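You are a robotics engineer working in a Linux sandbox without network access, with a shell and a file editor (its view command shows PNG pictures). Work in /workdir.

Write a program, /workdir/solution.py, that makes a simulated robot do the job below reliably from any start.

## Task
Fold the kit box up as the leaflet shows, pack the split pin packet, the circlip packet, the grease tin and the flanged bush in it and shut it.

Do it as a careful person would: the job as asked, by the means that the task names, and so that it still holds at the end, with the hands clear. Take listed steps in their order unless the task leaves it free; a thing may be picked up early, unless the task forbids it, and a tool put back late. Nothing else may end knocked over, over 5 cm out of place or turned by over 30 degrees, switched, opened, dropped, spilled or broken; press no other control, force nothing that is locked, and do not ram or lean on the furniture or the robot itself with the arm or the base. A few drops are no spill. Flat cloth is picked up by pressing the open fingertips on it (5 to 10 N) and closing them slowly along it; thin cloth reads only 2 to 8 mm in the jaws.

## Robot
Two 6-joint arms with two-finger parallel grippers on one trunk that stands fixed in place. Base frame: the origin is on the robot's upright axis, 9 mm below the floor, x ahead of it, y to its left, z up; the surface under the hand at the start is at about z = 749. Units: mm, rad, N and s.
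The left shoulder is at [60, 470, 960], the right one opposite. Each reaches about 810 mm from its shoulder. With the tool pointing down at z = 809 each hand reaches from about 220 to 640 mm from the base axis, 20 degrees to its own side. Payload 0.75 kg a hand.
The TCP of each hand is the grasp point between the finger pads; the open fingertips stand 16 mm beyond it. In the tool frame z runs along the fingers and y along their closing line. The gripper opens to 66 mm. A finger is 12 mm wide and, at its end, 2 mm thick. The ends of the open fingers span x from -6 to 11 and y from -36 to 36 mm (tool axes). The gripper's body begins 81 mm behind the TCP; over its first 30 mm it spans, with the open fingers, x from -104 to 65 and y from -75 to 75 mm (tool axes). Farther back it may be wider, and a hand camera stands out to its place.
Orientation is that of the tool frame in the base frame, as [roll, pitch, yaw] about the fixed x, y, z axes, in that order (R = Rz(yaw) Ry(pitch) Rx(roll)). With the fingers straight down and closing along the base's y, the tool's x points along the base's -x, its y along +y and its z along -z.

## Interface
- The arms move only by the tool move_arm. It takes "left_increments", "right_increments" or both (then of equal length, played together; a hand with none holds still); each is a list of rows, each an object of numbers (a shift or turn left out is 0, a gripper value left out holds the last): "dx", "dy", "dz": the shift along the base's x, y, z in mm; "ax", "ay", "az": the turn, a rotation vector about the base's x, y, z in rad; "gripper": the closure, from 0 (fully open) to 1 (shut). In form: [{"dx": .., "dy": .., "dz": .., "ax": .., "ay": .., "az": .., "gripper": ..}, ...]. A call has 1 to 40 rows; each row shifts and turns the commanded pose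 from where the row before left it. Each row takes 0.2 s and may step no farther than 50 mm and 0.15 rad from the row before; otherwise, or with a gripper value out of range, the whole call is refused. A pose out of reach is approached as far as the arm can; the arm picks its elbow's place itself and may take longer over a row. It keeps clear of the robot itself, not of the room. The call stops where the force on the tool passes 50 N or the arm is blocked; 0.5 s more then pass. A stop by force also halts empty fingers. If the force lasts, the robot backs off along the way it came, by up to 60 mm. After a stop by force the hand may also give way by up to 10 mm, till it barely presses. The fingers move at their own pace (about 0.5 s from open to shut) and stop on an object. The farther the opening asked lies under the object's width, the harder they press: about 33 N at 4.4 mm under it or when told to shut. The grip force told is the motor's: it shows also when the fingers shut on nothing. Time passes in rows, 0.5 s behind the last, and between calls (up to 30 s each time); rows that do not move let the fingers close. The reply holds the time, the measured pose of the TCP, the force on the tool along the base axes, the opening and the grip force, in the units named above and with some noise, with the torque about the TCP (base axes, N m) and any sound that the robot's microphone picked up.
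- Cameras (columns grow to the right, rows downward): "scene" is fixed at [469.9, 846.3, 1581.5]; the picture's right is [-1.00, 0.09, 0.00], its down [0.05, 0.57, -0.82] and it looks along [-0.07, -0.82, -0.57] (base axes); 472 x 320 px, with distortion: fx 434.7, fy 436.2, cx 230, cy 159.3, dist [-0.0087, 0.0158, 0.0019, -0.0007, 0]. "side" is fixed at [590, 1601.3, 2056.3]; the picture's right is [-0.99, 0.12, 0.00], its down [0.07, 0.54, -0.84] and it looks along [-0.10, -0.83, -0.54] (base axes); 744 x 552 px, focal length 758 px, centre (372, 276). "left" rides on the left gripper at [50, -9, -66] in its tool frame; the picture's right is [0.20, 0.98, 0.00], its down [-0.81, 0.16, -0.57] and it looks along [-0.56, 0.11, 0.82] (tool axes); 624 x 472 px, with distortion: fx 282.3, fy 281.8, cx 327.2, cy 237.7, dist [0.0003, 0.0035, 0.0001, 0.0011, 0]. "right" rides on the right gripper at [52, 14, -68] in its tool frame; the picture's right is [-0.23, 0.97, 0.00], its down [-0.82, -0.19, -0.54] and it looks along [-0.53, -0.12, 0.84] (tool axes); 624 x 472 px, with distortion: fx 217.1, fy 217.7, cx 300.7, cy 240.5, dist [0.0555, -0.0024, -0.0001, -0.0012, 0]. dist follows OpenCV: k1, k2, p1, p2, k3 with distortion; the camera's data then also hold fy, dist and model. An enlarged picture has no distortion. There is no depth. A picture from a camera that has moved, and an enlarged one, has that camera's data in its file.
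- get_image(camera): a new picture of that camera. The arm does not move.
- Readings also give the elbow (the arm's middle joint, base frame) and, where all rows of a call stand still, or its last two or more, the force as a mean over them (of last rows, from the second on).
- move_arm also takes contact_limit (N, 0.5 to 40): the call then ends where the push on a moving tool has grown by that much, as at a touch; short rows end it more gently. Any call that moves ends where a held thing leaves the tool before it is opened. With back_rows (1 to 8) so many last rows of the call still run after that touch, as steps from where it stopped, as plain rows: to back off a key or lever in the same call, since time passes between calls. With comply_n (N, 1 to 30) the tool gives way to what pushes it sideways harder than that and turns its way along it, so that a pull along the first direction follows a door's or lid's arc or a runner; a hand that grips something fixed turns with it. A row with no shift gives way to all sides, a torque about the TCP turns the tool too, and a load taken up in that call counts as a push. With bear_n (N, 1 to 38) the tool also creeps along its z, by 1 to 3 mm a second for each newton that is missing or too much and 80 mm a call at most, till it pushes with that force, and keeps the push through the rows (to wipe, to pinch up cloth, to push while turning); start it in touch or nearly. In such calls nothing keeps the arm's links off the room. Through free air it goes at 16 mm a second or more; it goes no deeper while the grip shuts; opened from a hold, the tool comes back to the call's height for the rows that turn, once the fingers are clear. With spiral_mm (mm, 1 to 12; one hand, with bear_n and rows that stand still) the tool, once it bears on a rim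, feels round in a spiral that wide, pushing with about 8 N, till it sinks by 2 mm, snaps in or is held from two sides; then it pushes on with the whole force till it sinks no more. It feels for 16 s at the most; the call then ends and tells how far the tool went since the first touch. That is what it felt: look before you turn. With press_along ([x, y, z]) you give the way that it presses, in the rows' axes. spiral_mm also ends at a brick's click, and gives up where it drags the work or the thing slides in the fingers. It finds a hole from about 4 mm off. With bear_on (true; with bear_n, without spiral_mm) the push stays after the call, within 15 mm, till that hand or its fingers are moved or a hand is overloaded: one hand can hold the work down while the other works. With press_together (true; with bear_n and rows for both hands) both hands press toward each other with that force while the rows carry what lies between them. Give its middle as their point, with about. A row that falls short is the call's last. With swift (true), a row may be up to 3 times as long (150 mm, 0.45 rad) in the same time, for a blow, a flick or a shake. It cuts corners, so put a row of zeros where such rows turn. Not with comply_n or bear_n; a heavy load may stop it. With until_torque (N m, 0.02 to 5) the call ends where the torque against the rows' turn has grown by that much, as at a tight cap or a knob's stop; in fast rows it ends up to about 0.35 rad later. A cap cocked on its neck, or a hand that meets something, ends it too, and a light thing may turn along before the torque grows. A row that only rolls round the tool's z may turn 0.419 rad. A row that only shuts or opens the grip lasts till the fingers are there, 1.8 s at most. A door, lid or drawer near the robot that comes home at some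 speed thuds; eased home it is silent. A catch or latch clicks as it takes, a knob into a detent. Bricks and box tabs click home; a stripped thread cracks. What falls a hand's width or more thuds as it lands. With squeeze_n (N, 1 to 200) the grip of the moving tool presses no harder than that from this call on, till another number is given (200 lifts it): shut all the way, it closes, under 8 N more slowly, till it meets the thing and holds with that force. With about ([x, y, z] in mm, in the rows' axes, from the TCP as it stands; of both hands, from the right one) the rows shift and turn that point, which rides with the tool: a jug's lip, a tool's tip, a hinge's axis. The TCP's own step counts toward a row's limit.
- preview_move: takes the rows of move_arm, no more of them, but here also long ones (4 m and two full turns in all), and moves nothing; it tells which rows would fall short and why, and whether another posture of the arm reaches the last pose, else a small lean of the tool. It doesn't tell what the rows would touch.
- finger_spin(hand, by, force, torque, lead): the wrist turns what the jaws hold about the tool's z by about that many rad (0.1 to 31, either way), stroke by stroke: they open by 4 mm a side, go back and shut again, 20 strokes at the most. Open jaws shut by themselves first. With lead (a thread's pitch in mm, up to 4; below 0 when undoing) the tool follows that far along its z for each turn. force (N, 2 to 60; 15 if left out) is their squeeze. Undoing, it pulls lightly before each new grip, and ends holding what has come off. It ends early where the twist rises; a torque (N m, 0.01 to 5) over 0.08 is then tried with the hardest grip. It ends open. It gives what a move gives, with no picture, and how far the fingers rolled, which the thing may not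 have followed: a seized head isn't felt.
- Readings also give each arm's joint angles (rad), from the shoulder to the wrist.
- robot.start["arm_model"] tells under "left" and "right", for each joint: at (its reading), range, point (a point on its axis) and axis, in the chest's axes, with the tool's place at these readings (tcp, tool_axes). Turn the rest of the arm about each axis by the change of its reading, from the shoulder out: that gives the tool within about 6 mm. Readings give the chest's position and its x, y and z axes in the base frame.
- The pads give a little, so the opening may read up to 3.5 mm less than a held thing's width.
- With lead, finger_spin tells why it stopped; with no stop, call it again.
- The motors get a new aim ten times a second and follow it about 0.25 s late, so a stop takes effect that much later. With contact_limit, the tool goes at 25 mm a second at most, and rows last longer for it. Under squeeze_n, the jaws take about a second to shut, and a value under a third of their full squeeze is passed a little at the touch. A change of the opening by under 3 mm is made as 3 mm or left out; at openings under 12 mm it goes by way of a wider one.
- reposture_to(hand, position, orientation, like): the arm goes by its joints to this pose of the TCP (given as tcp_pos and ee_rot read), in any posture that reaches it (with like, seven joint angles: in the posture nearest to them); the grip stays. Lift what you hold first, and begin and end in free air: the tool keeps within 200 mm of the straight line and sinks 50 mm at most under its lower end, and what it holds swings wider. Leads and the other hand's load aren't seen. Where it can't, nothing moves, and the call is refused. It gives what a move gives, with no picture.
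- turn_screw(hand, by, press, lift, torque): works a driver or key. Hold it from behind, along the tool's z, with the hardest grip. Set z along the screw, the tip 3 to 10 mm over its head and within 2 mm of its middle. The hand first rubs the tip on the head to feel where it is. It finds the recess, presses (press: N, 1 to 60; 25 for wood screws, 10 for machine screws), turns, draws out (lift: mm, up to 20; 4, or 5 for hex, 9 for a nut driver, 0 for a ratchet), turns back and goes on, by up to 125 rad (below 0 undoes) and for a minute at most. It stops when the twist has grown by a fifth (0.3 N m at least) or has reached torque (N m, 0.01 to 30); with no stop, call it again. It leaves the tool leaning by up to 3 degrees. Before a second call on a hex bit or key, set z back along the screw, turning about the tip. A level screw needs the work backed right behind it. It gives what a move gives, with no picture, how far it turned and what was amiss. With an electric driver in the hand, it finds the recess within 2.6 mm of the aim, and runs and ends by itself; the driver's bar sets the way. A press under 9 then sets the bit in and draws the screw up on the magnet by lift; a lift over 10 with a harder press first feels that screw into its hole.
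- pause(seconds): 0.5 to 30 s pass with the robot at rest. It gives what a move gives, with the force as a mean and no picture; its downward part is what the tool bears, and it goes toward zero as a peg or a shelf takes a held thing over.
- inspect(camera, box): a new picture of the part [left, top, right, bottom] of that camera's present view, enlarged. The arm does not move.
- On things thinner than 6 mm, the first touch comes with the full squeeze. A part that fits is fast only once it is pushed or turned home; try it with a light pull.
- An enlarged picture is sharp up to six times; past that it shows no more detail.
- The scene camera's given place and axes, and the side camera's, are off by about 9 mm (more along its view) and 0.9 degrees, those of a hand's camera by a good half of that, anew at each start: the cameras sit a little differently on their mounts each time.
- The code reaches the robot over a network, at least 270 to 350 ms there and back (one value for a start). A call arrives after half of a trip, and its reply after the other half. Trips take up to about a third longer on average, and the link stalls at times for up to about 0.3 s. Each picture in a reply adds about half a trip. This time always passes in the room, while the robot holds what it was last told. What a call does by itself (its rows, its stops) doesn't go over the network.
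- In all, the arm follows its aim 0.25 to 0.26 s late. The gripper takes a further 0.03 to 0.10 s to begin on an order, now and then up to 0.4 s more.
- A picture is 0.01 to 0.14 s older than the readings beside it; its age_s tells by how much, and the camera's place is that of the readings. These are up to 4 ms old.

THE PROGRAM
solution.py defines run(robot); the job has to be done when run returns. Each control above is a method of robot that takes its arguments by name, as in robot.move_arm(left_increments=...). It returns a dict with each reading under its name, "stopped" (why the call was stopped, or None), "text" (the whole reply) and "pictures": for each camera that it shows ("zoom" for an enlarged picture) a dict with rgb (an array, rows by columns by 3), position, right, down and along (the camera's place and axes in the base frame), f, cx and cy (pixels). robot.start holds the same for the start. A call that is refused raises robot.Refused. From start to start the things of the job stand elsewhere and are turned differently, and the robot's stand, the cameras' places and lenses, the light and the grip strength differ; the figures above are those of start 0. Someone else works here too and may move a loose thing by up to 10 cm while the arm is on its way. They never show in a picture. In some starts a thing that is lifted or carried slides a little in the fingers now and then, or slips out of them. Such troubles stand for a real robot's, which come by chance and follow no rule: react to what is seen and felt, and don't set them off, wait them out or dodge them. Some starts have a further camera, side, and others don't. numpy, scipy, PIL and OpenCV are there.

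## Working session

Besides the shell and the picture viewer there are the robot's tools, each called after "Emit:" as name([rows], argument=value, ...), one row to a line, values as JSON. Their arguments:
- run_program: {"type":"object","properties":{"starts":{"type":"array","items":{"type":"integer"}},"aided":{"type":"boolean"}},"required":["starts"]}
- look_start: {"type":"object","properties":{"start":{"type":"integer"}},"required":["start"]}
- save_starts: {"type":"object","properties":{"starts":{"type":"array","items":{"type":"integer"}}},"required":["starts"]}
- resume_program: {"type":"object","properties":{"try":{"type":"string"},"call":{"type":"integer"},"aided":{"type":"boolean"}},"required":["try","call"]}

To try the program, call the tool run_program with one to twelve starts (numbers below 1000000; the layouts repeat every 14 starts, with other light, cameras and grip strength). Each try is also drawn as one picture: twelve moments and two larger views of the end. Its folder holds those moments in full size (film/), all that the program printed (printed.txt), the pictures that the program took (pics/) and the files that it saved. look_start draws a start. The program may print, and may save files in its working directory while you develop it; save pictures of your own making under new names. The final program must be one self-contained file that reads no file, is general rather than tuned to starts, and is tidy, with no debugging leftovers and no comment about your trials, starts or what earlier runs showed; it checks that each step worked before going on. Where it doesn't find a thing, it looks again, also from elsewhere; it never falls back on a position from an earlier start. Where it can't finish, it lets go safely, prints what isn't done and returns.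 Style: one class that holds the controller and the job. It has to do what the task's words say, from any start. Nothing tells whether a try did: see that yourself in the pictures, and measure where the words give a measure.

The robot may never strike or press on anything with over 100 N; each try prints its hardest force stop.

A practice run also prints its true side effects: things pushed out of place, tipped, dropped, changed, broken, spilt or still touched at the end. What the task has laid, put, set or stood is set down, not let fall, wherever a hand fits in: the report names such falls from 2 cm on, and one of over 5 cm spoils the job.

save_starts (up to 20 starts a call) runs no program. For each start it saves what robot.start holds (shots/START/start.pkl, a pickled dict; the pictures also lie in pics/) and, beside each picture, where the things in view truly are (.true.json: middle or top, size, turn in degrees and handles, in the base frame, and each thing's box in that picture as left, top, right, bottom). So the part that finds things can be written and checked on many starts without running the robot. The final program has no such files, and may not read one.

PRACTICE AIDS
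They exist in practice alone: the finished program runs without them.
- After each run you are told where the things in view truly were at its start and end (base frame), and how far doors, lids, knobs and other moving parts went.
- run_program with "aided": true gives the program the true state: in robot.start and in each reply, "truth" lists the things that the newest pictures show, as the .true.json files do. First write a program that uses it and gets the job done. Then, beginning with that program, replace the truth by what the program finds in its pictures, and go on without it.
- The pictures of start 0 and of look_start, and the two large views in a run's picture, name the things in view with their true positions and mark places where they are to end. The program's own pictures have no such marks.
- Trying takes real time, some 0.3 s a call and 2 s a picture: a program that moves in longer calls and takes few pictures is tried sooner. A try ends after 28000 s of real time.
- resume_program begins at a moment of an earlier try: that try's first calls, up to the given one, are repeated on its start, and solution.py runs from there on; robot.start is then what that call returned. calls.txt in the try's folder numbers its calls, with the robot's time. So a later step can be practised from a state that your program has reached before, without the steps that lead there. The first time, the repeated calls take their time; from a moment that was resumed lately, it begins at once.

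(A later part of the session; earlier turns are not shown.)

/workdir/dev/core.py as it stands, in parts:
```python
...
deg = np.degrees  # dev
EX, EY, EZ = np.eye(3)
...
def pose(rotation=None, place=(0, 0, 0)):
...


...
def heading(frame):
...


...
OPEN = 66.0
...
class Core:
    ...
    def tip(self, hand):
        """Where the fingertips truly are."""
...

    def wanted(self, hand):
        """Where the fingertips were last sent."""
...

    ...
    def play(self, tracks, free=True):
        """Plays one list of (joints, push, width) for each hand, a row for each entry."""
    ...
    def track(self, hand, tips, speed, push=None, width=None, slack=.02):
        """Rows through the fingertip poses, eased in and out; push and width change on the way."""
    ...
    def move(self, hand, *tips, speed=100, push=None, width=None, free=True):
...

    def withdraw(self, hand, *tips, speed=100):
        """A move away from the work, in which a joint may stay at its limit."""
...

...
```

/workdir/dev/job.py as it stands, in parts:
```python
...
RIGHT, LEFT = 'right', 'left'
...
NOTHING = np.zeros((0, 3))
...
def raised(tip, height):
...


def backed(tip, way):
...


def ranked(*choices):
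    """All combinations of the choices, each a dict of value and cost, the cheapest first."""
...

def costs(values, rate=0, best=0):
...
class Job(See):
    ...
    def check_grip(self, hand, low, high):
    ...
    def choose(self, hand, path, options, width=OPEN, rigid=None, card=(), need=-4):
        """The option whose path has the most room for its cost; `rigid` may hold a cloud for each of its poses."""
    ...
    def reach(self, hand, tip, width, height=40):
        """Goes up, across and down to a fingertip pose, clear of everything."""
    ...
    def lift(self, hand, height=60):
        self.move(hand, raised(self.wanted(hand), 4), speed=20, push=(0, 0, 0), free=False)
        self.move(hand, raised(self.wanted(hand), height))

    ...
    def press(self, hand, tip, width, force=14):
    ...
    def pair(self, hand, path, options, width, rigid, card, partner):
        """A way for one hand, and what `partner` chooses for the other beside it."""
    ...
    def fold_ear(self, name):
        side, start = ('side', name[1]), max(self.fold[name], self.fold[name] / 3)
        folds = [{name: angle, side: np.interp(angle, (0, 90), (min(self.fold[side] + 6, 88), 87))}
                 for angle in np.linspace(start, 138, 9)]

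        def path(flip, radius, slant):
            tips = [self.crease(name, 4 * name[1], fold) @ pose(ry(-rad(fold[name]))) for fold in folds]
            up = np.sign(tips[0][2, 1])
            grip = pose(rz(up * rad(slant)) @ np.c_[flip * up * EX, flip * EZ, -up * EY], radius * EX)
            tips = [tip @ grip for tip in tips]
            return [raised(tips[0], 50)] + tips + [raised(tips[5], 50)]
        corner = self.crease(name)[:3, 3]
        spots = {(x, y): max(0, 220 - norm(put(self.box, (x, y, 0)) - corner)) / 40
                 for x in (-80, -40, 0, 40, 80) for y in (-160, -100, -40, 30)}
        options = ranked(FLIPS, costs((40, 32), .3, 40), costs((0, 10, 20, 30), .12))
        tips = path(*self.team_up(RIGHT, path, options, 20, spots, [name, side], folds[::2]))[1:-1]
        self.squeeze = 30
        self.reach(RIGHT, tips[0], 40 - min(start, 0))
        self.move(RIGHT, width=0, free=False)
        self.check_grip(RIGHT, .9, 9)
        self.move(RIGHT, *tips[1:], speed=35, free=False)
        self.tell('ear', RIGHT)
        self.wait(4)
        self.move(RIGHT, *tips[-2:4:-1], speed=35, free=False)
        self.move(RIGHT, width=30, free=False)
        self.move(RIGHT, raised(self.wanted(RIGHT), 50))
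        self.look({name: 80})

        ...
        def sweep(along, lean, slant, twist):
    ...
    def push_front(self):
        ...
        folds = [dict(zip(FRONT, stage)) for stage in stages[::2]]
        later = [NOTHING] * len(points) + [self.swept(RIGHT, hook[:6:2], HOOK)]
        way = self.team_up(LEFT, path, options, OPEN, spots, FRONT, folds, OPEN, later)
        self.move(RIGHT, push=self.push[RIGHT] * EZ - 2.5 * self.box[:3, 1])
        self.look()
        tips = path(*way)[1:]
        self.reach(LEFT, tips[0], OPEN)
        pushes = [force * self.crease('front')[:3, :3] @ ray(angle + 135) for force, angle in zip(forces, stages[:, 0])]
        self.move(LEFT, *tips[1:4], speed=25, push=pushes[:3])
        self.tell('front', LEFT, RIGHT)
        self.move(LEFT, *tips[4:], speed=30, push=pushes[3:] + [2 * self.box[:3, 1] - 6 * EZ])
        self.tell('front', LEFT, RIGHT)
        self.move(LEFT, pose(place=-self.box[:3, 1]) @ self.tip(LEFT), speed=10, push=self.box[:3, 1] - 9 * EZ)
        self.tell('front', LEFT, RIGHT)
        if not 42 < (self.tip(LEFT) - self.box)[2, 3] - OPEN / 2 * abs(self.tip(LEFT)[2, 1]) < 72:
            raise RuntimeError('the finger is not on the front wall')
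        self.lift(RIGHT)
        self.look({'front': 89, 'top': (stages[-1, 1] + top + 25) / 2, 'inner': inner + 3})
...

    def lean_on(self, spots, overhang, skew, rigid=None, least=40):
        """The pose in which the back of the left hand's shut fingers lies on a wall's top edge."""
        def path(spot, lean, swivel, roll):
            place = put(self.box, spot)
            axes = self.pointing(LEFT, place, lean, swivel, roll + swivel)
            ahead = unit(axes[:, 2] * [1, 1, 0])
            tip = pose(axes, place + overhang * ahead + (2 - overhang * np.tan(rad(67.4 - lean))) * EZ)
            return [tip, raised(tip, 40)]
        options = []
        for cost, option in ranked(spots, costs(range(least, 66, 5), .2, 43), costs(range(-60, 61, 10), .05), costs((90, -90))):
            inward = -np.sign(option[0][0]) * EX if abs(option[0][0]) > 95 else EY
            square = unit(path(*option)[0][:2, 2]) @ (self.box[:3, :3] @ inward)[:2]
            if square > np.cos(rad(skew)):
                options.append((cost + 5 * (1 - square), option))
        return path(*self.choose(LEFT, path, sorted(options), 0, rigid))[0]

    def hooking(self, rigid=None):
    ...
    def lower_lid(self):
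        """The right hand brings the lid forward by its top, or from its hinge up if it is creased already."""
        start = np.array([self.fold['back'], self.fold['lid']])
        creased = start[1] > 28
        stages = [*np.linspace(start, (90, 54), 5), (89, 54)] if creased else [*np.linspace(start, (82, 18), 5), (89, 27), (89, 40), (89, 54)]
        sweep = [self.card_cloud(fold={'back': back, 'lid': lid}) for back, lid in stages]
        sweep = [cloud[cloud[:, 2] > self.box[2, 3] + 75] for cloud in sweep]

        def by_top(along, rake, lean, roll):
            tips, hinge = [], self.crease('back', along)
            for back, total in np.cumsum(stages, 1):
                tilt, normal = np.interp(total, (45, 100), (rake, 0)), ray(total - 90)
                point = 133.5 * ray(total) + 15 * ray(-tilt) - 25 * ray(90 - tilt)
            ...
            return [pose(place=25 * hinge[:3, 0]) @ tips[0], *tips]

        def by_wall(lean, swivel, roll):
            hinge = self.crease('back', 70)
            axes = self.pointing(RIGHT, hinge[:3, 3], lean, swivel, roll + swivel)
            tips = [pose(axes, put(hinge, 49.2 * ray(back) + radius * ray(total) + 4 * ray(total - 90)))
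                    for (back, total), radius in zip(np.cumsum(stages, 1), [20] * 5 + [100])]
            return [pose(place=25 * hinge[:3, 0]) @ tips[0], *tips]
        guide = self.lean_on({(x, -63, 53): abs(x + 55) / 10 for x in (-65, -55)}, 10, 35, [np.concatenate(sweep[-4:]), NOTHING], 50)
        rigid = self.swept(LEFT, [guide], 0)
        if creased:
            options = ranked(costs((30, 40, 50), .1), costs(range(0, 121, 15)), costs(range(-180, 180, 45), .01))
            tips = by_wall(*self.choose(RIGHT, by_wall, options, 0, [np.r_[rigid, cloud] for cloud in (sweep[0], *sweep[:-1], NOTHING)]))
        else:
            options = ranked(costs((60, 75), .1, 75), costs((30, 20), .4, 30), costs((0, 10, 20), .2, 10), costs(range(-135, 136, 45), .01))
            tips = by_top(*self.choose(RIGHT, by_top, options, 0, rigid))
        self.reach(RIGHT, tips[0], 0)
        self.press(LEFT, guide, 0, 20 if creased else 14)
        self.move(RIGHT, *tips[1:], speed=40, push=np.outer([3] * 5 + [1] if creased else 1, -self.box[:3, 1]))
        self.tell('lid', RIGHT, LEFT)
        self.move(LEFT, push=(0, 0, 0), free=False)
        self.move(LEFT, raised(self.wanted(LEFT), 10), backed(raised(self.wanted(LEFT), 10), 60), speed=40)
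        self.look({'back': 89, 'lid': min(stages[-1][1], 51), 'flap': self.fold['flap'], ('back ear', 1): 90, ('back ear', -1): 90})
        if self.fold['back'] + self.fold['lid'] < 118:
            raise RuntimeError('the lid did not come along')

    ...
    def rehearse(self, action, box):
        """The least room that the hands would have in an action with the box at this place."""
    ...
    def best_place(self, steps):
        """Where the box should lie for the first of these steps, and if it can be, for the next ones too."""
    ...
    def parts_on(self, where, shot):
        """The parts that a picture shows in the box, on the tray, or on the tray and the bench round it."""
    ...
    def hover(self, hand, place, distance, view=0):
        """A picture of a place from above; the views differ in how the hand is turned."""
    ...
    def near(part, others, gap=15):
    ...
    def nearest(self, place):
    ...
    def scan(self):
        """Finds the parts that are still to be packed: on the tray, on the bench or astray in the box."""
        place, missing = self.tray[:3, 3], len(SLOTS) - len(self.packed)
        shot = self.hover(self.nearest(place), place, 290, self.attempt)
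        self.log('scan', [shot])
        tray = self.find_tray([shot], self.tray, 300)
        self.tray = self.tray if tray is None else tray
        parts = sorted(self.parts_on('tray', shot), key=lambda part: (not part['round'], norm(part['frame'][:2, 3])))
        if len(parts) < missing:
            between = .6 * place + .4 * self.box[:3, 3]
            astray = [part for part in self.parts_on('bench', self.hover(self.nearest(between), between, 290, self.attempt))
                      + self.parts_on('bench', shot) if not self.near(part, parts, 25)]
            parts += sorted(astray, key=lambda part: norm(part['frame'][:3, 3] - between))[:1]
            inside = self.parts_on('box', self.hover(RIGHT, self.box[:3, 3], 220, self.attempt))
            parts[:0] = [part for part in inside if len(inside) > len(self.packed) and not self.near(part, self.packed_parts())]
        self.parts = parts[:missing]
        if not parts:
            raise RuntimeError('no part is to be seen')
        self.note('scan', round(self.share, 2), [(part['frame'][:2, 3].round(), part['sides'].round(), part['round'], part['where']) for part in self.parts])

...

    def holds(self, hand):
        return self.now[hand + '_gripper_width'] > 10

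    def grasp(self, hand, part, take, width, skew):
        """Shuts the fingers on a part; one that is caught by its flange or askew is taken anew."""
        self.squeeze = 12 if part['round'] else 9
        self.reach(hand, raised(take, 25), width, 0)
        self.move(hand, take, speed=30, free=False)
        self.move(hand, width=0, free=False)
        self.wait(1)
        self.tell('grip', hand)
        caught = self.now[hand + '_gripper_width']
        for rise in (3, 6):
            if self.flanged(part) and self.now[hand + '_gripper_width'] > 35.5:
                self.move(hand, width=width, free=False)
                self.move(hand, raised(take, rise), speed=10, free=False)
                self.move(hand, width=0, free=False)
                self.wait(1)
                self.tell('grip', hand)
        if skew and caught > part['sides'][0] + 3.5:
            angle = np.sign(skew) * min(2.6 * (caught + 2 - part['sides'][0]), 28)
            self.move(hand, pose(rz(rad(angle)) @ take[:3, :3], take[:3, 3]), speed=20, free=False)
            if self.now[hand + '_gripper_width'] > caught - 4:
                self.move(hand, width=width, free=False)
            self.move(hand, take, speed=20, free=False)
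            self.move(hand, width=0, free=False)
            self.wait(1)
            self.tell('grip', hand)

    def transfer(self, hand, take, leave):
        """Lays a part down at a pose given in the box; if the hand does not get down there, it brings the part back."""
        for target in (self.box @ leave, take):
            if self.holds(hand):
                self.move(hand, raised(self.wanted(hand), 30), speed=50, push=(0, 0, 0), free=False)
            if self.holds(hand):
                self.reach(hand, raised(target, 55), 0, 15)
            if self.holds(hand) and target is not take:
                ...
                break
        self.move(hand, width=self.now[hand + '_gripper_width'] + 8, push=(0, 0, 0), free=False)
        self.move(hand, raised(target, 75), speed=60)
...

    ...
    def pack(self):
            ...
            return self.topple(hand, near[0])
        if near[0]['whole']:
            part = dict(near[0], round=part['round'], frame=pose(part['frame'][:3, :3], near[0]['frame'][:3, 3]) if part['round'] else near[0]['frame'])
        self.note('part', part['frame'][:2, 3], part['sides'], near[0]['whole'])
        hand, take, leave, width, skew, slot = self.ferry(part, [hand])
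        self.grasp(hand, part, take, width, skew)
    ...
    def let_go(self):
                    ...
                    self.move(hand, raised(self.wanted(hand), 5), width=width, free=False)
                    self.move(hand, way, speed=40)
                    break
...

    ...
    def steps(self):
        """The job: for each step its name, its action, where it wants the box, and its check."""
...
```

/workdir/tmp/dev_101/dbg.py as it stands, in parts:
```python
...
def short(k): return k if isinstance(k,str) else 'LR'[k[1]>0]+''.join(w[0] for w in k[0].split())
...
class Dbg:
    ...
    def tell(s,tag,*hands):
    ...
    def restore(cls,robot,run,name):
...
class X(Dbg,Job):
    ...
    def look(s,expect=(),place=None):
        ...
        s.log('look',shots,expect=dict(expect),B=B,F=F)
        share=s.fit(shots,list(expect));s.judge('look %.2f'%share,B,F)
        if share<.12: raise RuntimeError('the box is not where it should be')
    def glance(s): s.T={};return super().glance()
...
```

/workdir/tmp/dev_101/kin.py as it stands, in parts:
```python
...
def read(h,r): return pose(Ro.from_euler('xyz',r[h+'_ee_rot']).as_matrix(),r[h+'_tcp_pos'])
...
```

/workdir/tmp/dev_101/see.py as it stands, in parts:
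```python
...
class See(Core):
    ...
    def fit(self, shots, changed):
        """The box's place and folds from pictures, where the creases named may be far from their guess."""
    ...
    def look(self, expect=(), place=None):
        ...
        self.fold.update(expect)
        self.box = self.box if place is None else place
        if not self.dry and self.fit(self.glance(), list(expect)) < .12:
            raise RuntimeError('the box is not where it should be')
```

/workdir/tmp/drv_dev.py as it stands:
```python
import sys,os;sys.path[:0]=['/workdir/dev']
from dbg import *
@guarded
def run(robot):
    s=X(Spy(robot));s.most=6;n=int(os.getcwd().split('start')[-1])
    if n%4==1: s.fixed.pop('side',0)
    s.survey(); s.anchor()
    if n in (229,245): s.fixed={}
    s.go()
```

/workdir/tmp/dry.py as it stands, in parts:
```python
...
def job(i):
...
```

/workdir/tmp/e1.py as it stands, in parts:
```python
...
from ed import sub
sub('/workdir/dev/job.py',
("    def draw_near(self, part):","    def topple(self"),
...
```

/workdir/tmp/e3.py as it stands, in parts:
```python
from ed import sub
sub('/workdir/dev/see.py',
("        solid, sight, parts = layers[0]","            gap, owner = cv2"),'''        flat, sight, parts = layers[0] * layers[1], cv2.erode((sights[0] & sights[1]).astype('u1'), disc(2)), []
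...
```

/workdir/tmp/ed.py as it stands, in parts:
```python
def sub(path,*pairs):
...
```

```bash
cd /workdir; python - <<'E'
import sys;sys.path.insert(0,'tmp')
from ed import sub
t=open('dev/job.py').read()
for h in ('RIGHT','LEFT'):
    t=t.replace(f'self.move({h}, backed(',f'self.withdraw({h}, backed(')
t=t.replace('self.move(hand, raised(self.wanted(hand), height))','self.withdraw(hand, raised(self.wanted(hand), height))').replace('self.move(RIGHT, raised(self.wanted(RIGHT), 50))','self.withdraw(RIGHT, raised(self.wanted(RIGHT), 50))').replace('self.move(LEFT, raised(self.wanted(LEFT), 10), backed','self.withdraw(LEFT, raised(self.wanted(LEFT), 10), backed').replace('self.move(hand, way, speed=40)','self.withdraw(hand, way, speed=40)')
open('dev/job.py','w').write(t)
sub('dev/job.py',
"""    def lean_on(self, spots, overhang, skew, rigid=None, least=40):
        \"\"\"The pose in which the back of the left hand's shut fingers lies on a wall's top edge.\"\"\"""",
"""    def leaning(self, spots, overhang, skew, least=40):
        \"\"\"The ways in which the back of the left hand's shut fingers can lie on a wall's top edge.\"\"\"""",
"        return path(*self.choose(LEFT, path, sorted(options), 0, rigid))[0]\n",
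"""        return path, sorted(options)

    def lean_on(self, *where):
        path, options = self.leaning(*where)
        return path(*self.choose(LEFT, path, options, 0))[0]
""",
("        guide = self.lean_on({(x, -63, 53)","        self.reach(RIGHT, tips[0], 0)\n        self.press(LEFT, guide"),
"""        if creased:
            path, options = by_wall, ranked(costs((30, 40, 50), .1), costs(range(0, 121, 15)), costs(range(-180, 180, 45), .01))
        else:
            path, options = by_top, ranked(costs((60, 75), .1, 75), costs((30, 20), .4, 30), costs((0, 10, 20), .2, 10), costs(range(-135, 136, 45), .01))
        lids = (sweep[0], *sweep[:-1], NOTHING) if creased else [NOTHING]
        rest, rests = self.leaning({(x, -63, 53): abs(x + 55) / 10 for x in (-65, -55)}, 10, 35, 50)
        left, right = self.pair(LEFT, rest, rests, 0, [np.concatenate(sweep[-4:]), NOTHING], (),
                                lambda clouds: self.choose(RIGHT, path, options, 0, [np.r_[clouds[0], lid] for lid in lids]))
        guide, tips = rest(*left)[0], path(*right)
""",
("        for target in (self.box @ leave, take):","        self.move(hand, width=self.now[hand + '_gripper_width'] + 8"),
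"""        try:
            self.bring(hand, self.box @ leave)
            with contextlib.suppress(RuntimeError):
                self.look()
            target = self.box @ leave
            self.set_down(hand, target)
            if (self.tip(hand) - target)[2, 3] > 12:
                raise RuntimeError('something is in the way')
        except RuntimeError:
            target = take
            self.bring(hand, take)
            self.set_down(hand, take)
""",
"    def transfer(self",
'''    def bring(self, hand, tip):
        self.check_grip(hand, 10, OPEN)
        self.move(hand, raised(self.wanted(hand), 30), speed=50, push=(0, 0, 0), free=False)
        self.check_grip(hand, 10, OPEN)
        self.reach(hand, raised(tip, 55), 0, 15)

    def set_down(self, hand, tip):
        self.move(hand, raised(tip, 50))
        self.check_grip(hand, 10, OPEN)
        self.move(hand, tip, speed=25, push=-2 * EZ)
        self.tell('laid', hand)

    def transfer(self''',
("    def holds(self, hand):","    def grasp("),"")
sub('dev/see.py',
"""        self.box = self.box if place is None else place
        if not self.dry and self.fit(self.glance(), list(expect)) < .12:
""","""        self.box = self.box if place is None else place
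        start = self.box, self.fold
        if not self.dry and self.fit(self.glance(), list(expect)) < .12:
            self.box, self.fold = start
""")
sub('dev/dbg.py',"share=s.fit(shots,list(expect));","st=s.box,s.fold;share=s.fit(shots,list(expect));","if share<.12: raise","if share<.12: s.box,s.fold=st;raise")
E
grep -n "holds(" dev/job.py; cat > tmp/t251.py <<'E'
import sys;sys.path[:0]=['/workdir/dev']
from dbg import *
class Rb: start={};Refused=KeyError
s=X.restore(Rb(),sys.argv[1],sys.argv[2]);s.loud=True
print(s.box[:2,3],deg(heading(s.box)),{short(k):round(v) for k,v in s.fold.items()},s.attempt)
print(s.rehearse(getattr(X,sys.argv[3]),s.box))
s.loud=False;st=[x for x in s.steps() if not x[3]()];b=s.best_place(st);print(b[:2,3],deg(heading(b)),s.tried)
E
python tmp/t251.py 101_start251 679 shut; python tmp/lk2.py 101 | grep 237
```

```text
[ 304.4 -237.4] -142.2379530555288 {'front': 90, 'top': 86, 'inner': 94, 'back': 43, 'lid': 29, 'flap': 46, 'Rs': 89, 'Rfe': 90, 'Rbe': 85, 'Rw': 99, 'Ls': 89, 'Lfe': 90, 'Lbe': 87, 'Lw': 98} 2
   choose l ((-55, -63, 53), 60, -10, 90) wrist 6
   {'thing': 202, 'limits': 7, 'platform': 7}
   choose l ((-55, -63, 53), 50, 10, 90) thing 3
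   {'thing': 202, 'limits': 7, 'platform': 7}
   choose l ((-55, -63, 53), 60, 10, 90) wrist 6
   {'thing': 202, 'limits': 7, 'platform': 7}
-inf
[ 304.4 -237.4] -142.2379530555288 [-99, (1, -99), (1, -99), (2, -99), (3, -99), (3, -99), (5, -99), (6, -99), (7, -99), (7, -99), (8, -99), (9, -99), (9, -99), (9, -99), (9, -99), (9, -99), (10, -99), (10, -99), (13, -99), (14, -99), (14, -99)]
101/237: F9/61/9 e80 s87 F26/112/9 e87 s87 F8/126/9 e85 s90 X  not on the front wall
101/237: F25/99/3 e80 s87 F10/69/1 e82 s91 F10/69/1 e80 s89 F10/69/1 e80 s89 X e front wall is not up
101/237: F25/96/3 e80 s87 F47/110/5 e110 s87 F45/110/5 e99 s87 F45/110/5 e99 s87 X e front wall is not up
101/237: F40/92/2 e80 s84 F70/99/4 e111 s86 F68/101/4 e107 s86 F68/101/4 e105 s88 X e front wall is not up
101/237: F54/73/2 e84 s84 F79/87/2 e93 s86 F74/98/5 e89 s90 F72/98/5 e89 s90 H72/94/14 e89 s90 H74/88/21 e93 s90 H74/88/21 e93 s90 CLICK
```

```bash
cd /workdir; python - <<'E'
import sys;sys.path.insert(0,'tmp')
from ed import sub
sub('dev/job.py',
"        creased = start[1] > 28\n        stages = [*np.linspace(start, (90, 54), 5), (89, 54)] if creased else","        creased = start[1] > 28 and start.sum() > 80 and self.attempt % 3 < 2\n        stages = [*np.linspace(start, (90, 54), 5), (89, 54)] if start[1] > 20 else")
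E
python tmp/t251.py 101_start251 679 shut | tail -9;  python tmp/st.py 101 6,7 . 237 | head -42 | cut -c1-190
```

```text
   choose l ((-65, -63, 53), 50, 10, 90) wrist 3
   choose r (75, 30, 10, 0)  18
   choose l ((-65, -63, 53), 60, -10, 90) thing 4
   choose r (75, 30, 10, 0)  18
   choose l (-60, 40, 0) limits 14
   choose r (1,)  18
   choose r (70, 10, 45) platform 6
6.072426723557865
[ 304.4 -237.4] -142.2379530555288 [8]
== 237
move to [374 -320] -135 [0, (16, 1), (21, 1), (23, 1), (25, 3), (25, 4)]
choose r (('side', -1), 0, 1, 0) 18
[261] carried: box[19 11 0] y-2 t0 | r [-83 19 28] e[0 0 -1] F[-4 1 -2] w2 g18
[265] look 0.72: box[0 -1 0]
choose r (1, 0, 0) platform 11
choose l (-85, 40, 0, -30) thing 4
choose r (1, 0, -10) card 8
choose l (-85, 45, 0, -30) thing -4
choose r (1, 25, -10) platform 6
choose l (-85, 40, 10, -45) thing 2
{'platform': 6, 'limits': 4, 'wrist': 3}
[279] down: box[0 -1 0] | r [2 -144 2] e[2 0 0] F[7 0 24] w65 g0
[281] caught: box[0 -1 0] | r [2 -146 2] e[2 -2 0] F[6 0 29] w62 g8
[282] raised: box[-3 4 0] y1 t0 inner=2 top=2 | r [0 -141 4] e[0 4 0] F[0 -5 25] w61 g10
[283] prised: box[-6 9 0] y2 t0 inner=12 top=12 | r [-2 -134 12] e[-2 9 -1] F[3 -4 27] w60 g8
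[284] under: box[-6 2 0] y1 t0 | l [-78 -153 17] e[2 -2 -1] F[-2 -6 2] w31 g0 | r [-2 -141 12] e[-2 10 -1] F[1 -3 25] w60 g8
[288] leaned: box[-5 4 0] y1 t0 inner=9 top=11 | l [-78 -153 16] e[1 -2 -3] F[0 -4 -1] w31 g0 | r [-2 -136 22] e[-2 5 -1] F[-1 -1 21] w64 g0
[290] top: box[0 3 0] y-2 t0 inner=13 top=63 | l [-80 -119 56] e[-1 3 4] F[-1 -10 -2] w31 g2 | r [-2 -137 22] e[-2 10 -1] F[1 3 24] w64 g0
[298] look 0.62: box[0 1 0] inner=1 top=30
short 0
move to [386 -260] -115 [-99, (34, 6)]
choose r (('side', -1), 0, 1, 0) 18
[304] carried: box[-50 -44 0] y21 t0 Ls=87 | r [-146 -83 30] e[1 0 0] F[4 1 0] w2 g18
[308] look 0.70: 
choose r (-1, 55, 0, 8) limits 14
choose l (-85, 30, 20, -10, -30) thing 7
choose r ((20, 40), 0, -60, 0) card 18
choose l (-85, 35, 10, -10, -30) thing 4
choose r ((20, 40), 0, -60, 0) card 18
choose l (-85, 30, 0, -30, 0) thing 1
choose r ((20, 25), 0, -60, 0) thing 16
choose l (-85, 30, 10, -10, -30) limits 3
choose r ((20, 40), 0, -60, 0) card 18
choose l (-85, 35, 0, -20, -15) thing 0
choose r ((20, 40), 0, -60, 0) card 18
choose l (-85, 35, 20, -10, -30) wrist 2
choose r ((20, 25), 0, -60, 0) card 17
[314] look 0.72: 
[320] front: box[6 12 0] y-3 t0 front=9 inner=9 top=61 | l [-69 -93 71] e[3 7 12] F[1 -3 0] w66 g0 | r [30 49 3] e[10 10 0] F[4 6 33] w66 g0
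[321] front: box[2 11 0] y-5 t0 Lfe=87 Rfe=87 front=26 top=112 | l [-75 -39 74] e[-1 -3 -7] F[-3 -8 5] w66 g1 | r [27 45 3] e[7 6 0] F[3 3 27] w66 g0
[322] front: box[2 11 0] y-5 t0 Lfe=85 Ls=90 Rfe=85 Rs=88 front=8 top=126 | l [-76 -46 62] e[0 -6 -12] F[2 0 4] w66 g0 | r [27 45 3] e[7 6 0] F[3 3 32] w66 g0Exception ignored on flushing sys.stdout:
BrokenPipeError: [Errno 32] Broken pipe
```

```bash
cd /workdir; python - <<'E'
import sys;sys.path.insert(0,'tmp')
from ed import sub
sub('dev/job.py',
"        self.move(LEFT, *tips[1:4], speed=25, push=pushes[:3])\n",
"""        self.move(LEFT, tips[1], speed=25, free=False)
        self.play({LEFT: self.track(LEFT, tips[2:4], 25, pushes[1:3]),
                   RIGHT: self.track(RIGHT, [self.wanted(RIGHT)], 25, self.push[RIGHT] - forces[2] * self.box[:3, 1])})
""")
E
python tmp/st.py 101 11,12,13,14 . 233 | cut -c1-200 | grep -v "look 0" | head -48;  python tmp/st.py 101 14,14 . 229 247 | grep -v "look 0" | head -36
```

```text
== 233
choose l (10, 0) 18
scan 0.77 [(array([473, 71]), array([37, 37]), True, 'tray'), (array([537, -3]), array([41, 47]), True, 'tray'), (array([529, 127]), array([49, 51]), True, 'tray'), (array([611, 48]), array([45, 73]),
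choose l (60, 0, 0, 10) limits 18
choose l ((1, 0), 180, 0, 20) card 7
choose r (150, 0, 0, 30) limits 6
choose r ((0, 0), 135, 0, 20) 18
part [474 70] [37 38] True
choose l (60, 0, 0, 10) limits 17
choose l ((1, 0), 180, 0, 20) card 7
[542] grip:  | l [-205 -101 10] e[0 0 -2 ] F[0 0 2] w30 g12
[551] laid:  | l [-1 -26 11 ] e[-1 -3 -4] F[0 -2 1] w30 g12
seen [2 -26 3] [34 36]
choose l (30, 0, 0, 35) limits 11
choose l ((0, 0), 135, -10, 35) limits 0
choose r (120, 0, 0, 30) limits 9
choose r ((0, 0), 180, 0, 15) 18
part [532 -5] [48 58] True
choose r (120, 0, 0, 30) card 9
choose r ((0, 0), 180, 0, 15) 18
[570] grip:  | r [-216 -4 13] e[-4 0 5] F[5 1 4] w59 g11
[580] laid: box[0 1 0] | r [1 31 14] e[1 -1 -2] F[0 -1 1] w57 g11
seen [-3 26 3 ] [48 59]
choose l (0, 0, 0, 15) 18
choose l ((3, -9), 165, 0, 25) limits 3
{'limits': 1380}
part [529 125] [50 50] True
choose l (0, 0, 0, 15) 18
choose l ((3, -9), 165, 0, 25) limits 3
[602] grip: box[0 1 0] | l [-280 -114 7] e[1 0 -2] F[1 -2 0] w48 g12
[612] laid: box[0 1 0] | l [53 -6 9] e[-1 -2 -4] F[0 -1 1] w48 g12
seen [54 -5 3 ] [47 50]
{'limits': 622}
{'limits': 622}
{'limits': 72}
choose r (0, -1, 45) limits 0
[627] grip: box[0 1 0] | r [-283 -4 14] e[0 0 0] F[2 0 1] w42 g7
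[628] drawn: box[75 10 0] y1 t0 | r [-206 4 15] e[-3 4 1] F[-1 0 0] w42 g8
choose l (10, 60) 18
scan 0.73 [(array([552, -3]), array([45, 73]), False, 'tray')]
{'limits': 650}
choose r (180, 0, 0, 35) limits 9
choose r ((2, 9), 0, 5, 35) card 5
part [551 1] [45 75] True
choose r (180, 0, 0, 40) limits 11
choose r ((2, 0), -6, 0, 40) card 0
[655] grip: box[77 15 0] y-1 t0 back=31 | r [-233 1 11] e[-3 0 2] F[4 2 2] w42 g8
[662] laid: box[-1 0 2] y-0 t1 | r [-66 8 24 ] e[-12 4 15] F[7 1 21] w42 g8
== 229
move to [350 -116] -145 [4, (0, 2), (1, 1), (1, 1), (1, 1), (1, 6)]
choose r ('front', 0, 1, 0) 18
pack part 4 of 4: a move was stopped in row 1 (right hand): the force on the tool passed its limit at 50 N
choose r (0, 0) 18
[627] review BAD flap 35/46 BAD lid 13/3 BAD back 24/30: box[1 0 0]
choose l (0, 60) 18
scan 0.86 [(array([547, 155]), array([39, 64]), False, 'tray')]
choose l (180, 0, 0, 20) 18
choose l ((3, 0), 180, 5, 20) card 8
{'limits': 714}
part [546 155] [38 63] True
choose l (180, 0, 0, 20) 18
choose l ((3, 0), 180, 5, 20) card 8
[650] grip: box[1 0 0] | l [-309 -115 8] e[-1 -1 0] F[0 -2 1] w37 g9
[657] laid: box[1 0 0] y1 t0 | l [53 3 9] e[-1 -2 -1 ] F[-1 -4 5] w37 g9
seen [54 2 3 ] [38 61]
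== 247
{'limits': 666}
{'limits': 666}
{'limits': 72}
choose r (180, 1, 45) limits -3
[649] grip:  | r [-340 -29 13] e[0 -1 0] F[2 1 0] w42 g6
[650] drawn:  | r [-263 -14 13] e[-2 0 -1] F[1 0 4] w42 g6
choose l (10, 60) 18
scan 0.93 [(array([552, -4]), array([46, 74]), False, 'tray')]
{'limits': 698}
choose r (180, 0, 0, 35) limits 9
choose r ((3, 0), 6, 0, 25) card 5
part [550 -2 ] [44 73] True
choose r (0, 0, 0, -35) limits 10
choose r ((3, 0), 186, 0, -15) card 7
[672] grip:  | r [-289 -18 10] e[-2 0 1] F[4 1 0] w42 g7
[682] laid:  | r [55 3 21] e[1 -2 0] F[0 0 0] w42 g8
seen [55 9 3 ] [45 74]
```

```bash
cd /workdir; cat tmp/pv.py; ls runs/101_start233/ | grep -E 'scan|near'; grep -n "def find_parts" -A48 dev/see.py
```

```text
from pe import *
ims=[]
for a in sys.argv[1:]:
    f=glob.glob('../runs/'+a.replace(':','*/log_*').replace('@','_start')+'*.pkl')[0];s,shot,o=run(f);print(o)
    g=lattice([(-130,130)]*2+[(0,0)],2/3);n=int(len(g)**.5);g=g.reshape(n,n,3)
    sp=s.pixels(shot,put(inv(shot['pose'])@s.tray,g+8*EZ)).astype('f4')
    im=cv2.remap((shot['rgb']*(.6+.4*shot['free'][...,None])).astype('u1'),sp,None,cv2.INTER_CUBIC)
    m=cv2.resize(s.solid[110:371,110:371],(n,n),interpolation=0);cv2.drawContours(im,cv2.findContours(m,0,1)[0],-1,(255,0,255),1);ims.append(im)
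grid(ims,3)
log_0531_scan.pkl
log_0537_near.pkl
log_0562_near.pkl
log_0595_near.pkl
log_0639_scan.pkl
log_0648_near.pkl
log_0699_scan.pkl
log_0720_near.pkl
75:    def find_parts(self, shot, ground, zones):
76-        """The footprints of the parts on a ground made of plain zones: first those that lie flat, then those on edge."""
77-        layers, sights = zip(*[self.stand_out(shot, ground, zones, height) for height in (1, PART_HEIGHT, 2 * PART_HEIGHT)])
78-        flat, sight, parts = layers[0] * layers[1], cv2.erode((sights[0] & sights[1]).astype('u1'), disc(2)), []
79-        on_edge = layers[1] * layers[2] * (1 - cv2.dilate(cv2.erode(flat, disc(13)), disc(22)))
80-        self.solid = flat.copy()  # dev
81-        for solid, core, longest in ((flat, 13, 78), (flat, 16, 78), (flat, 18, 82), (flat, 13, 82), (on_edge, 6, 90)):
82-            gap, owner = cv2.distanceTransformWithLabels(1 - cv2.erode(solid, disc(core)), cv2.DIST_L2, 5)
83-            for label in range(1, owner.max() + 1):
84-                blob = cv2.morphologyEx(solid * (owner == label) * (gap < 1.35 * core), cv2.MORPH_OPEN, disc(4))
85-                if not blob.any():
86-                    continue
87-                ring = max(outlines(blob), key=len)[:, 0, ::-1]
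88-                middle, sides, angle = cv2.minAreaRect(GRID[tuple(ring.T)][:, :2].astype('f4'))
89-                if min(sides) < 58 and 30 < max(sides) < longest:
90-                    solid[blob > 0] = 0
91-                    parts.append(dict(frame=ground @ pose(rz(rad(angle + 90 * (sides[0] > sides[1]))), (*middle, 0)),
92-                                      sides=np.sort(sides), whole=sight[tuple(ring.T)].all(),
93-                                      round=core > 6 and cv2.contourArea(cv2.convexHull(ring)) < .86 * sides[0] * sides[1]))
94-        return parts
95-
96-    # ------------------------------------------------------------------ the half folded box
97-
98-    def locate(self, shots, skip, reach, step):
99-        """Searches round the box's last place for where its rims fit best."""
100-        moves = lattice([(-reach, reach)] * 2 + [(-reach, reach)], step)
101-        boxes = np.array([self.box @ pose(rz(a / 160), (x, y, 0)) for x, y, a in moves])
102-        score = -norm(moves, axis=1) / reach * .1
103-        for shot in shots:
104-            owner, flat, outward, alone = self.rims(shot, self.box, self.fold, 2)
105-            keep, frames, views = alone & ~np.isin(owner, skip), self.frames(self.fold), inv(shot['pose']) @ boxes
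106-            inner, outer = (self.pixels(shot, self.folded(frames, owner, flat + way * outward)[keep] @ views[:, :3, :3].transpose(0, 2, 1)
107-                                        + views[:, None, :3, 3]) for way in (-step, step))
108-            score += (np.clip(sample(shot['hue'], inner) - sample(shot['hue'], outer), -.06, .06)
109-                      * sample(shot['free'], inner) * sample(shot['free'], outer)).sum(1)
110-        self.box = boxes[score.argmax()]
111-
112-    def shadow(self, shot, fold):
113-        """The card's outline in a picture of a quarter of the size."""
114-        mask, view = np.zeros(shot['free'][::4, ::4].shape, 'u1'), inv(shot['pose']) @ self.box
115-        spots = self.pixels(shot, put(view, self.folded(self.frames(fold), *CORNERS)))
116-        for ring in np.clip(4 * spots, -1e5, 1e5).astype('i4').reshape(len(PANELS), -1, 2):
117-            cv2.fillConvexPoly(mask, cv2.convexHull(ring), 1, shift=4)
118-        return mask > 0
119-
120-    def tint(self, shot):
121-        """For each pixel of that size: its area in square cm, counted against the card where it lacks the card's colour."""
122-        hue, free, inside = shot['hue'][::4, ::4], shot['free'][::4, ::4] > .99, self.shadow(shot, self.fold)
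123-        if min((free & inside).sum(), (free & ~inside).sum()) < 200:
```

```bash
cd /workdir/tmp; python pv.py 101@233:0531 101@233:0562 101@233:0537 | cut -c1-300; ls -t *.png | head -1; cat pe.py | head -40; grep -n "def stand_out" -A24 ../dev/see.py
```

```text
 spli:2/+2+2 circ:8/-3-6!? grea:2/-1+1 flan:1/-4-4
 spli:MISS circ:3/+4+5 grea:MISS extra
 spli:8/+3+8 circ:7/+8-1!? grea:2/-3+2? flan:1/-4-3
m.png
from lk import *
import glob
PN=('split pin packet','circlip packet','grease tin','flanged bush')
def run(f):
    s,d=loadlog(f);shot=d['shots'][0];s.tray=d['tray']
    if 'scan' in f:
        t=s.find_tray([shot],s.tray,300);s.tray=s.tray if t is None else t
    P=s.parts_on(os.environ.get('W','tray'),shot);o='';T={n:put(d['off'],t['centre']) for n,t in d['things'].items() if n in PN}
    T={n:c for n,c in T.items() if (np.abs(put(inv(s.tray),c))[:2]<TRAY[:2]).all()}
    for n,c in T.items():
        m=[p for p in P if norm(p['frame'][:2,3]-c[:2])<15]
        z=sorted(d['things'][n]['size'][:2])
        o+=f" {n[:4]}:"+(f"{norm(m[0]['frame'][:2,3]-c[:2]):.0f}/{m[0]['sides'][0]-z[0]:+.0f}{m[0]['sides'][1]-z[1]:+.0f}"+'!'*int(m[0]['round']!=(n in PN[2:]))+'?'*(not m[0]['whole']) if m else 'MISS')
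    o+=' extra'*sum(all(norm(p['frame'][:2,3]-c[:2])>=15 for c in T.values()) for p in P)
    return s,shot,o
if __name__=='__main__':
    for f in sorted(glob.glob(sys.argv[1])): print(f.split('start')[1][:-4].replace('/log',''),run(f)[2])
57:    def stand_out(self, shot, ground, zones, height):
58-        """Where, at a height over the ground, the picture differs from each zone's plain colour, and where it sees at all."""
59-        spots = self.pixels(shot, put(inv(shot['pose']) @ ground, GRID + height * EZ)).astype('f4')
60-        sight = cv2.remap(shot['free'], spots, None, cv2.INTER_NEAREST) > .99
61-        view = np.log(cv2.GaussianBlur(cv2.remap(shot['rgb'], spots, None, cv2.INTER_LINEAR), (0, 0), .8) + 15.)
62-        zones = [zone for zone in zones if (sight & zone).sum() > 3000]
63-        odd = sight & np.any(zones, 0)
64-        for zone in zones:
65-            view -= np.median(view[sight & zone], 0)
66-            for _ in range(3):
67-                plain = sight & zone & (np.ptp(view, axis=2) < .15) & (np.abs(view.mean(2)) < .25)
68-                view -= (GRID + EZ) @ np.linalg.lstsq((GRID + EZ)[plain], view[plain], rcond=None)[0]
69-            odd &= ~zone | (np.hypot(np.ptp(view, axis=2), np.maximum(view.mean(2), 0)) > .25)
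70-        odd = cv2.morphologyEx(cv2.morphologyEx(odd.astype('u1'), cv2.MORPH_CLOSE, disc(2)), cv2.MORPH_OPEN, disc(1))
71-        for ring in outlines(odd):
72-            cv2.fillPoly(odd, [cv2.convexHull(ring) if np.ptp(ring, axis=0).max() < 60 else ring], 1)
73-        return odd, sight
74-
75-    def find_parts(self, shot, ground, zones):
76-        """The footprints of the parts on a ground made of plain zones: first those that lie flat, then those on edge."""
77-        layers, sights = zip(*[self.stand_out(shot, ground, zones, height) for height in (1, PART_HEIGHT, 2 * PART_HEIGHT)])
78-        flat, sight, parts = layers[0] * layers[1], cv2.erode((sights[0] & sights[1]).astype('u1'), disc(2)), []
79-        on_edge = layers[1] * layers[2] * (1 - cv2.dilate(cv2.erode(flat, disc(13)), disc(22)))
80-        self.solid = flat.copy()  # dev
81-        for solid, core, longest in ((flat, 13, 78), (flat, 16, 78), (flat, 18, 82), (flat, 13, 82), (on_edge, 6, 90)):
```

View /workdir/tmp/m.png

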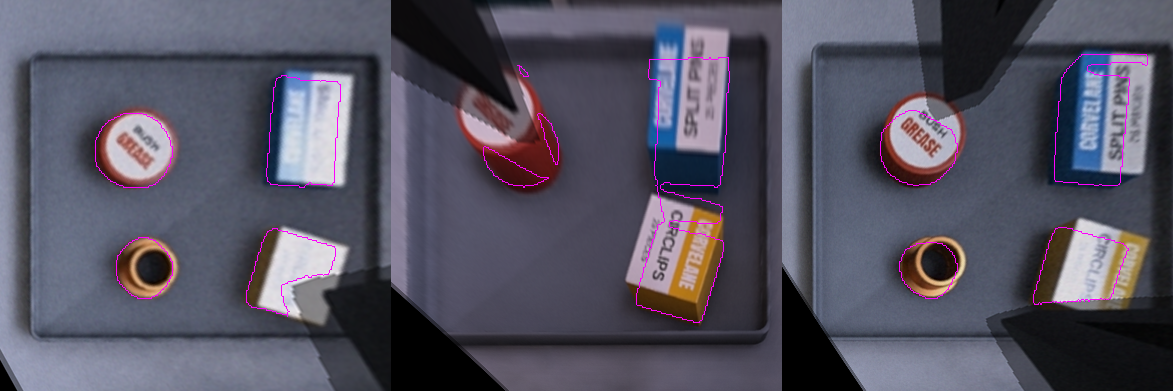

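```bash
cd /workdir; python - <<'E'
import sys;sys.path.insert(0,'tmp')
from ed import sub
sub('dev/job.py',
"        parts = sorted(self.parts_on('tray', shot), key=lambda part: (not part['round'], norm(part['frame'][:2, 3])))\n",
"""        parts = self.parts_on('tray', shot)
        if sum(part['whole'] for part in parts) < missing:
            parts += self.parts_on('tray', self.hover(self.nearest(place), place, 290, self.attempt + 1))
            parts.sort(key=lambda part: (not part['whole'], -part['sides'].prod()))
            parts = [part for count, part in enumerate(parts) if not self.near(part, parts[:count], 25)]
        parts.sort(key=lambda part: (not part['round'], norm(part['frame'][:2, 3])))
""",
"""        if near[0]['whole']:
            part = dict(near[0], round=part['round'], frame=pose(part['frame'][:3, :3], near[0]['frame'][:3, 3]) if part['round'] else near[0]['frame'])
""","""        if near[0]['whole']:
            axes, part = part['frame'][:3, :3], dict(near[0], round=(part if part['whole'] else near[0])['round'])
            part['frame'] = pose(axes, part['frame'][:3, 3]) if part['round'] else part['frame']
""")
E
sed -i '/229,245/d' tmp/drv_dev.py; sed -i 's/s.most=6/s.most=7/' tmp/drv_dev.py; cp tmp/drv_dev.py solution.py; cd tmp; (timeout 550 python dry.py 13 1 > d1.txt 2>&1 &) ; timeout 550 python dry.py 7 9 2>&1 | tail -4 | cut -c1-600; sleep 20; tail -4 d1.txt | cut -c1-600
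```

```text
  short -0.0
  short 0.0
  short 0.0
  short -0.0
  short 0.0
  short -0.0
  short -0.0
  short -0.0
```

```bash
cd /workdir/tmp; grep -v short d1.txt | cut -c1-700; cp -r ../dev dev_109
```

```text
13 (362,-285,-101): rs17 ls17 ->(374,-236,-95)[3] rbe3 ->(386,-236,-95)[4] lbe2 ->(386,-248,-100)[2] rfe5 ->(374,-308,-140)[5] lfe9 cfw1 ->(386,-260,-115)[2] lfw5 ->(302,-236,-120)[4] rw10 lw10 rbw10 pp18r pp18r pp5r pp6r ->(314,-236,-140)[1] sl5 178s
1 (300,-205,-140): ->(350,-284,-100)[1] rs17 ls16 ->(386,-236,-120)[1] rbe17 lbe17 rfe11 ->(374,-236,-135)[2] lfe4 cfw4 lfw7 rw14 lw12 ->(326,-200,-135)[1] rbw12 pp18r pp9r pp7r pp8r sl11 93s
```

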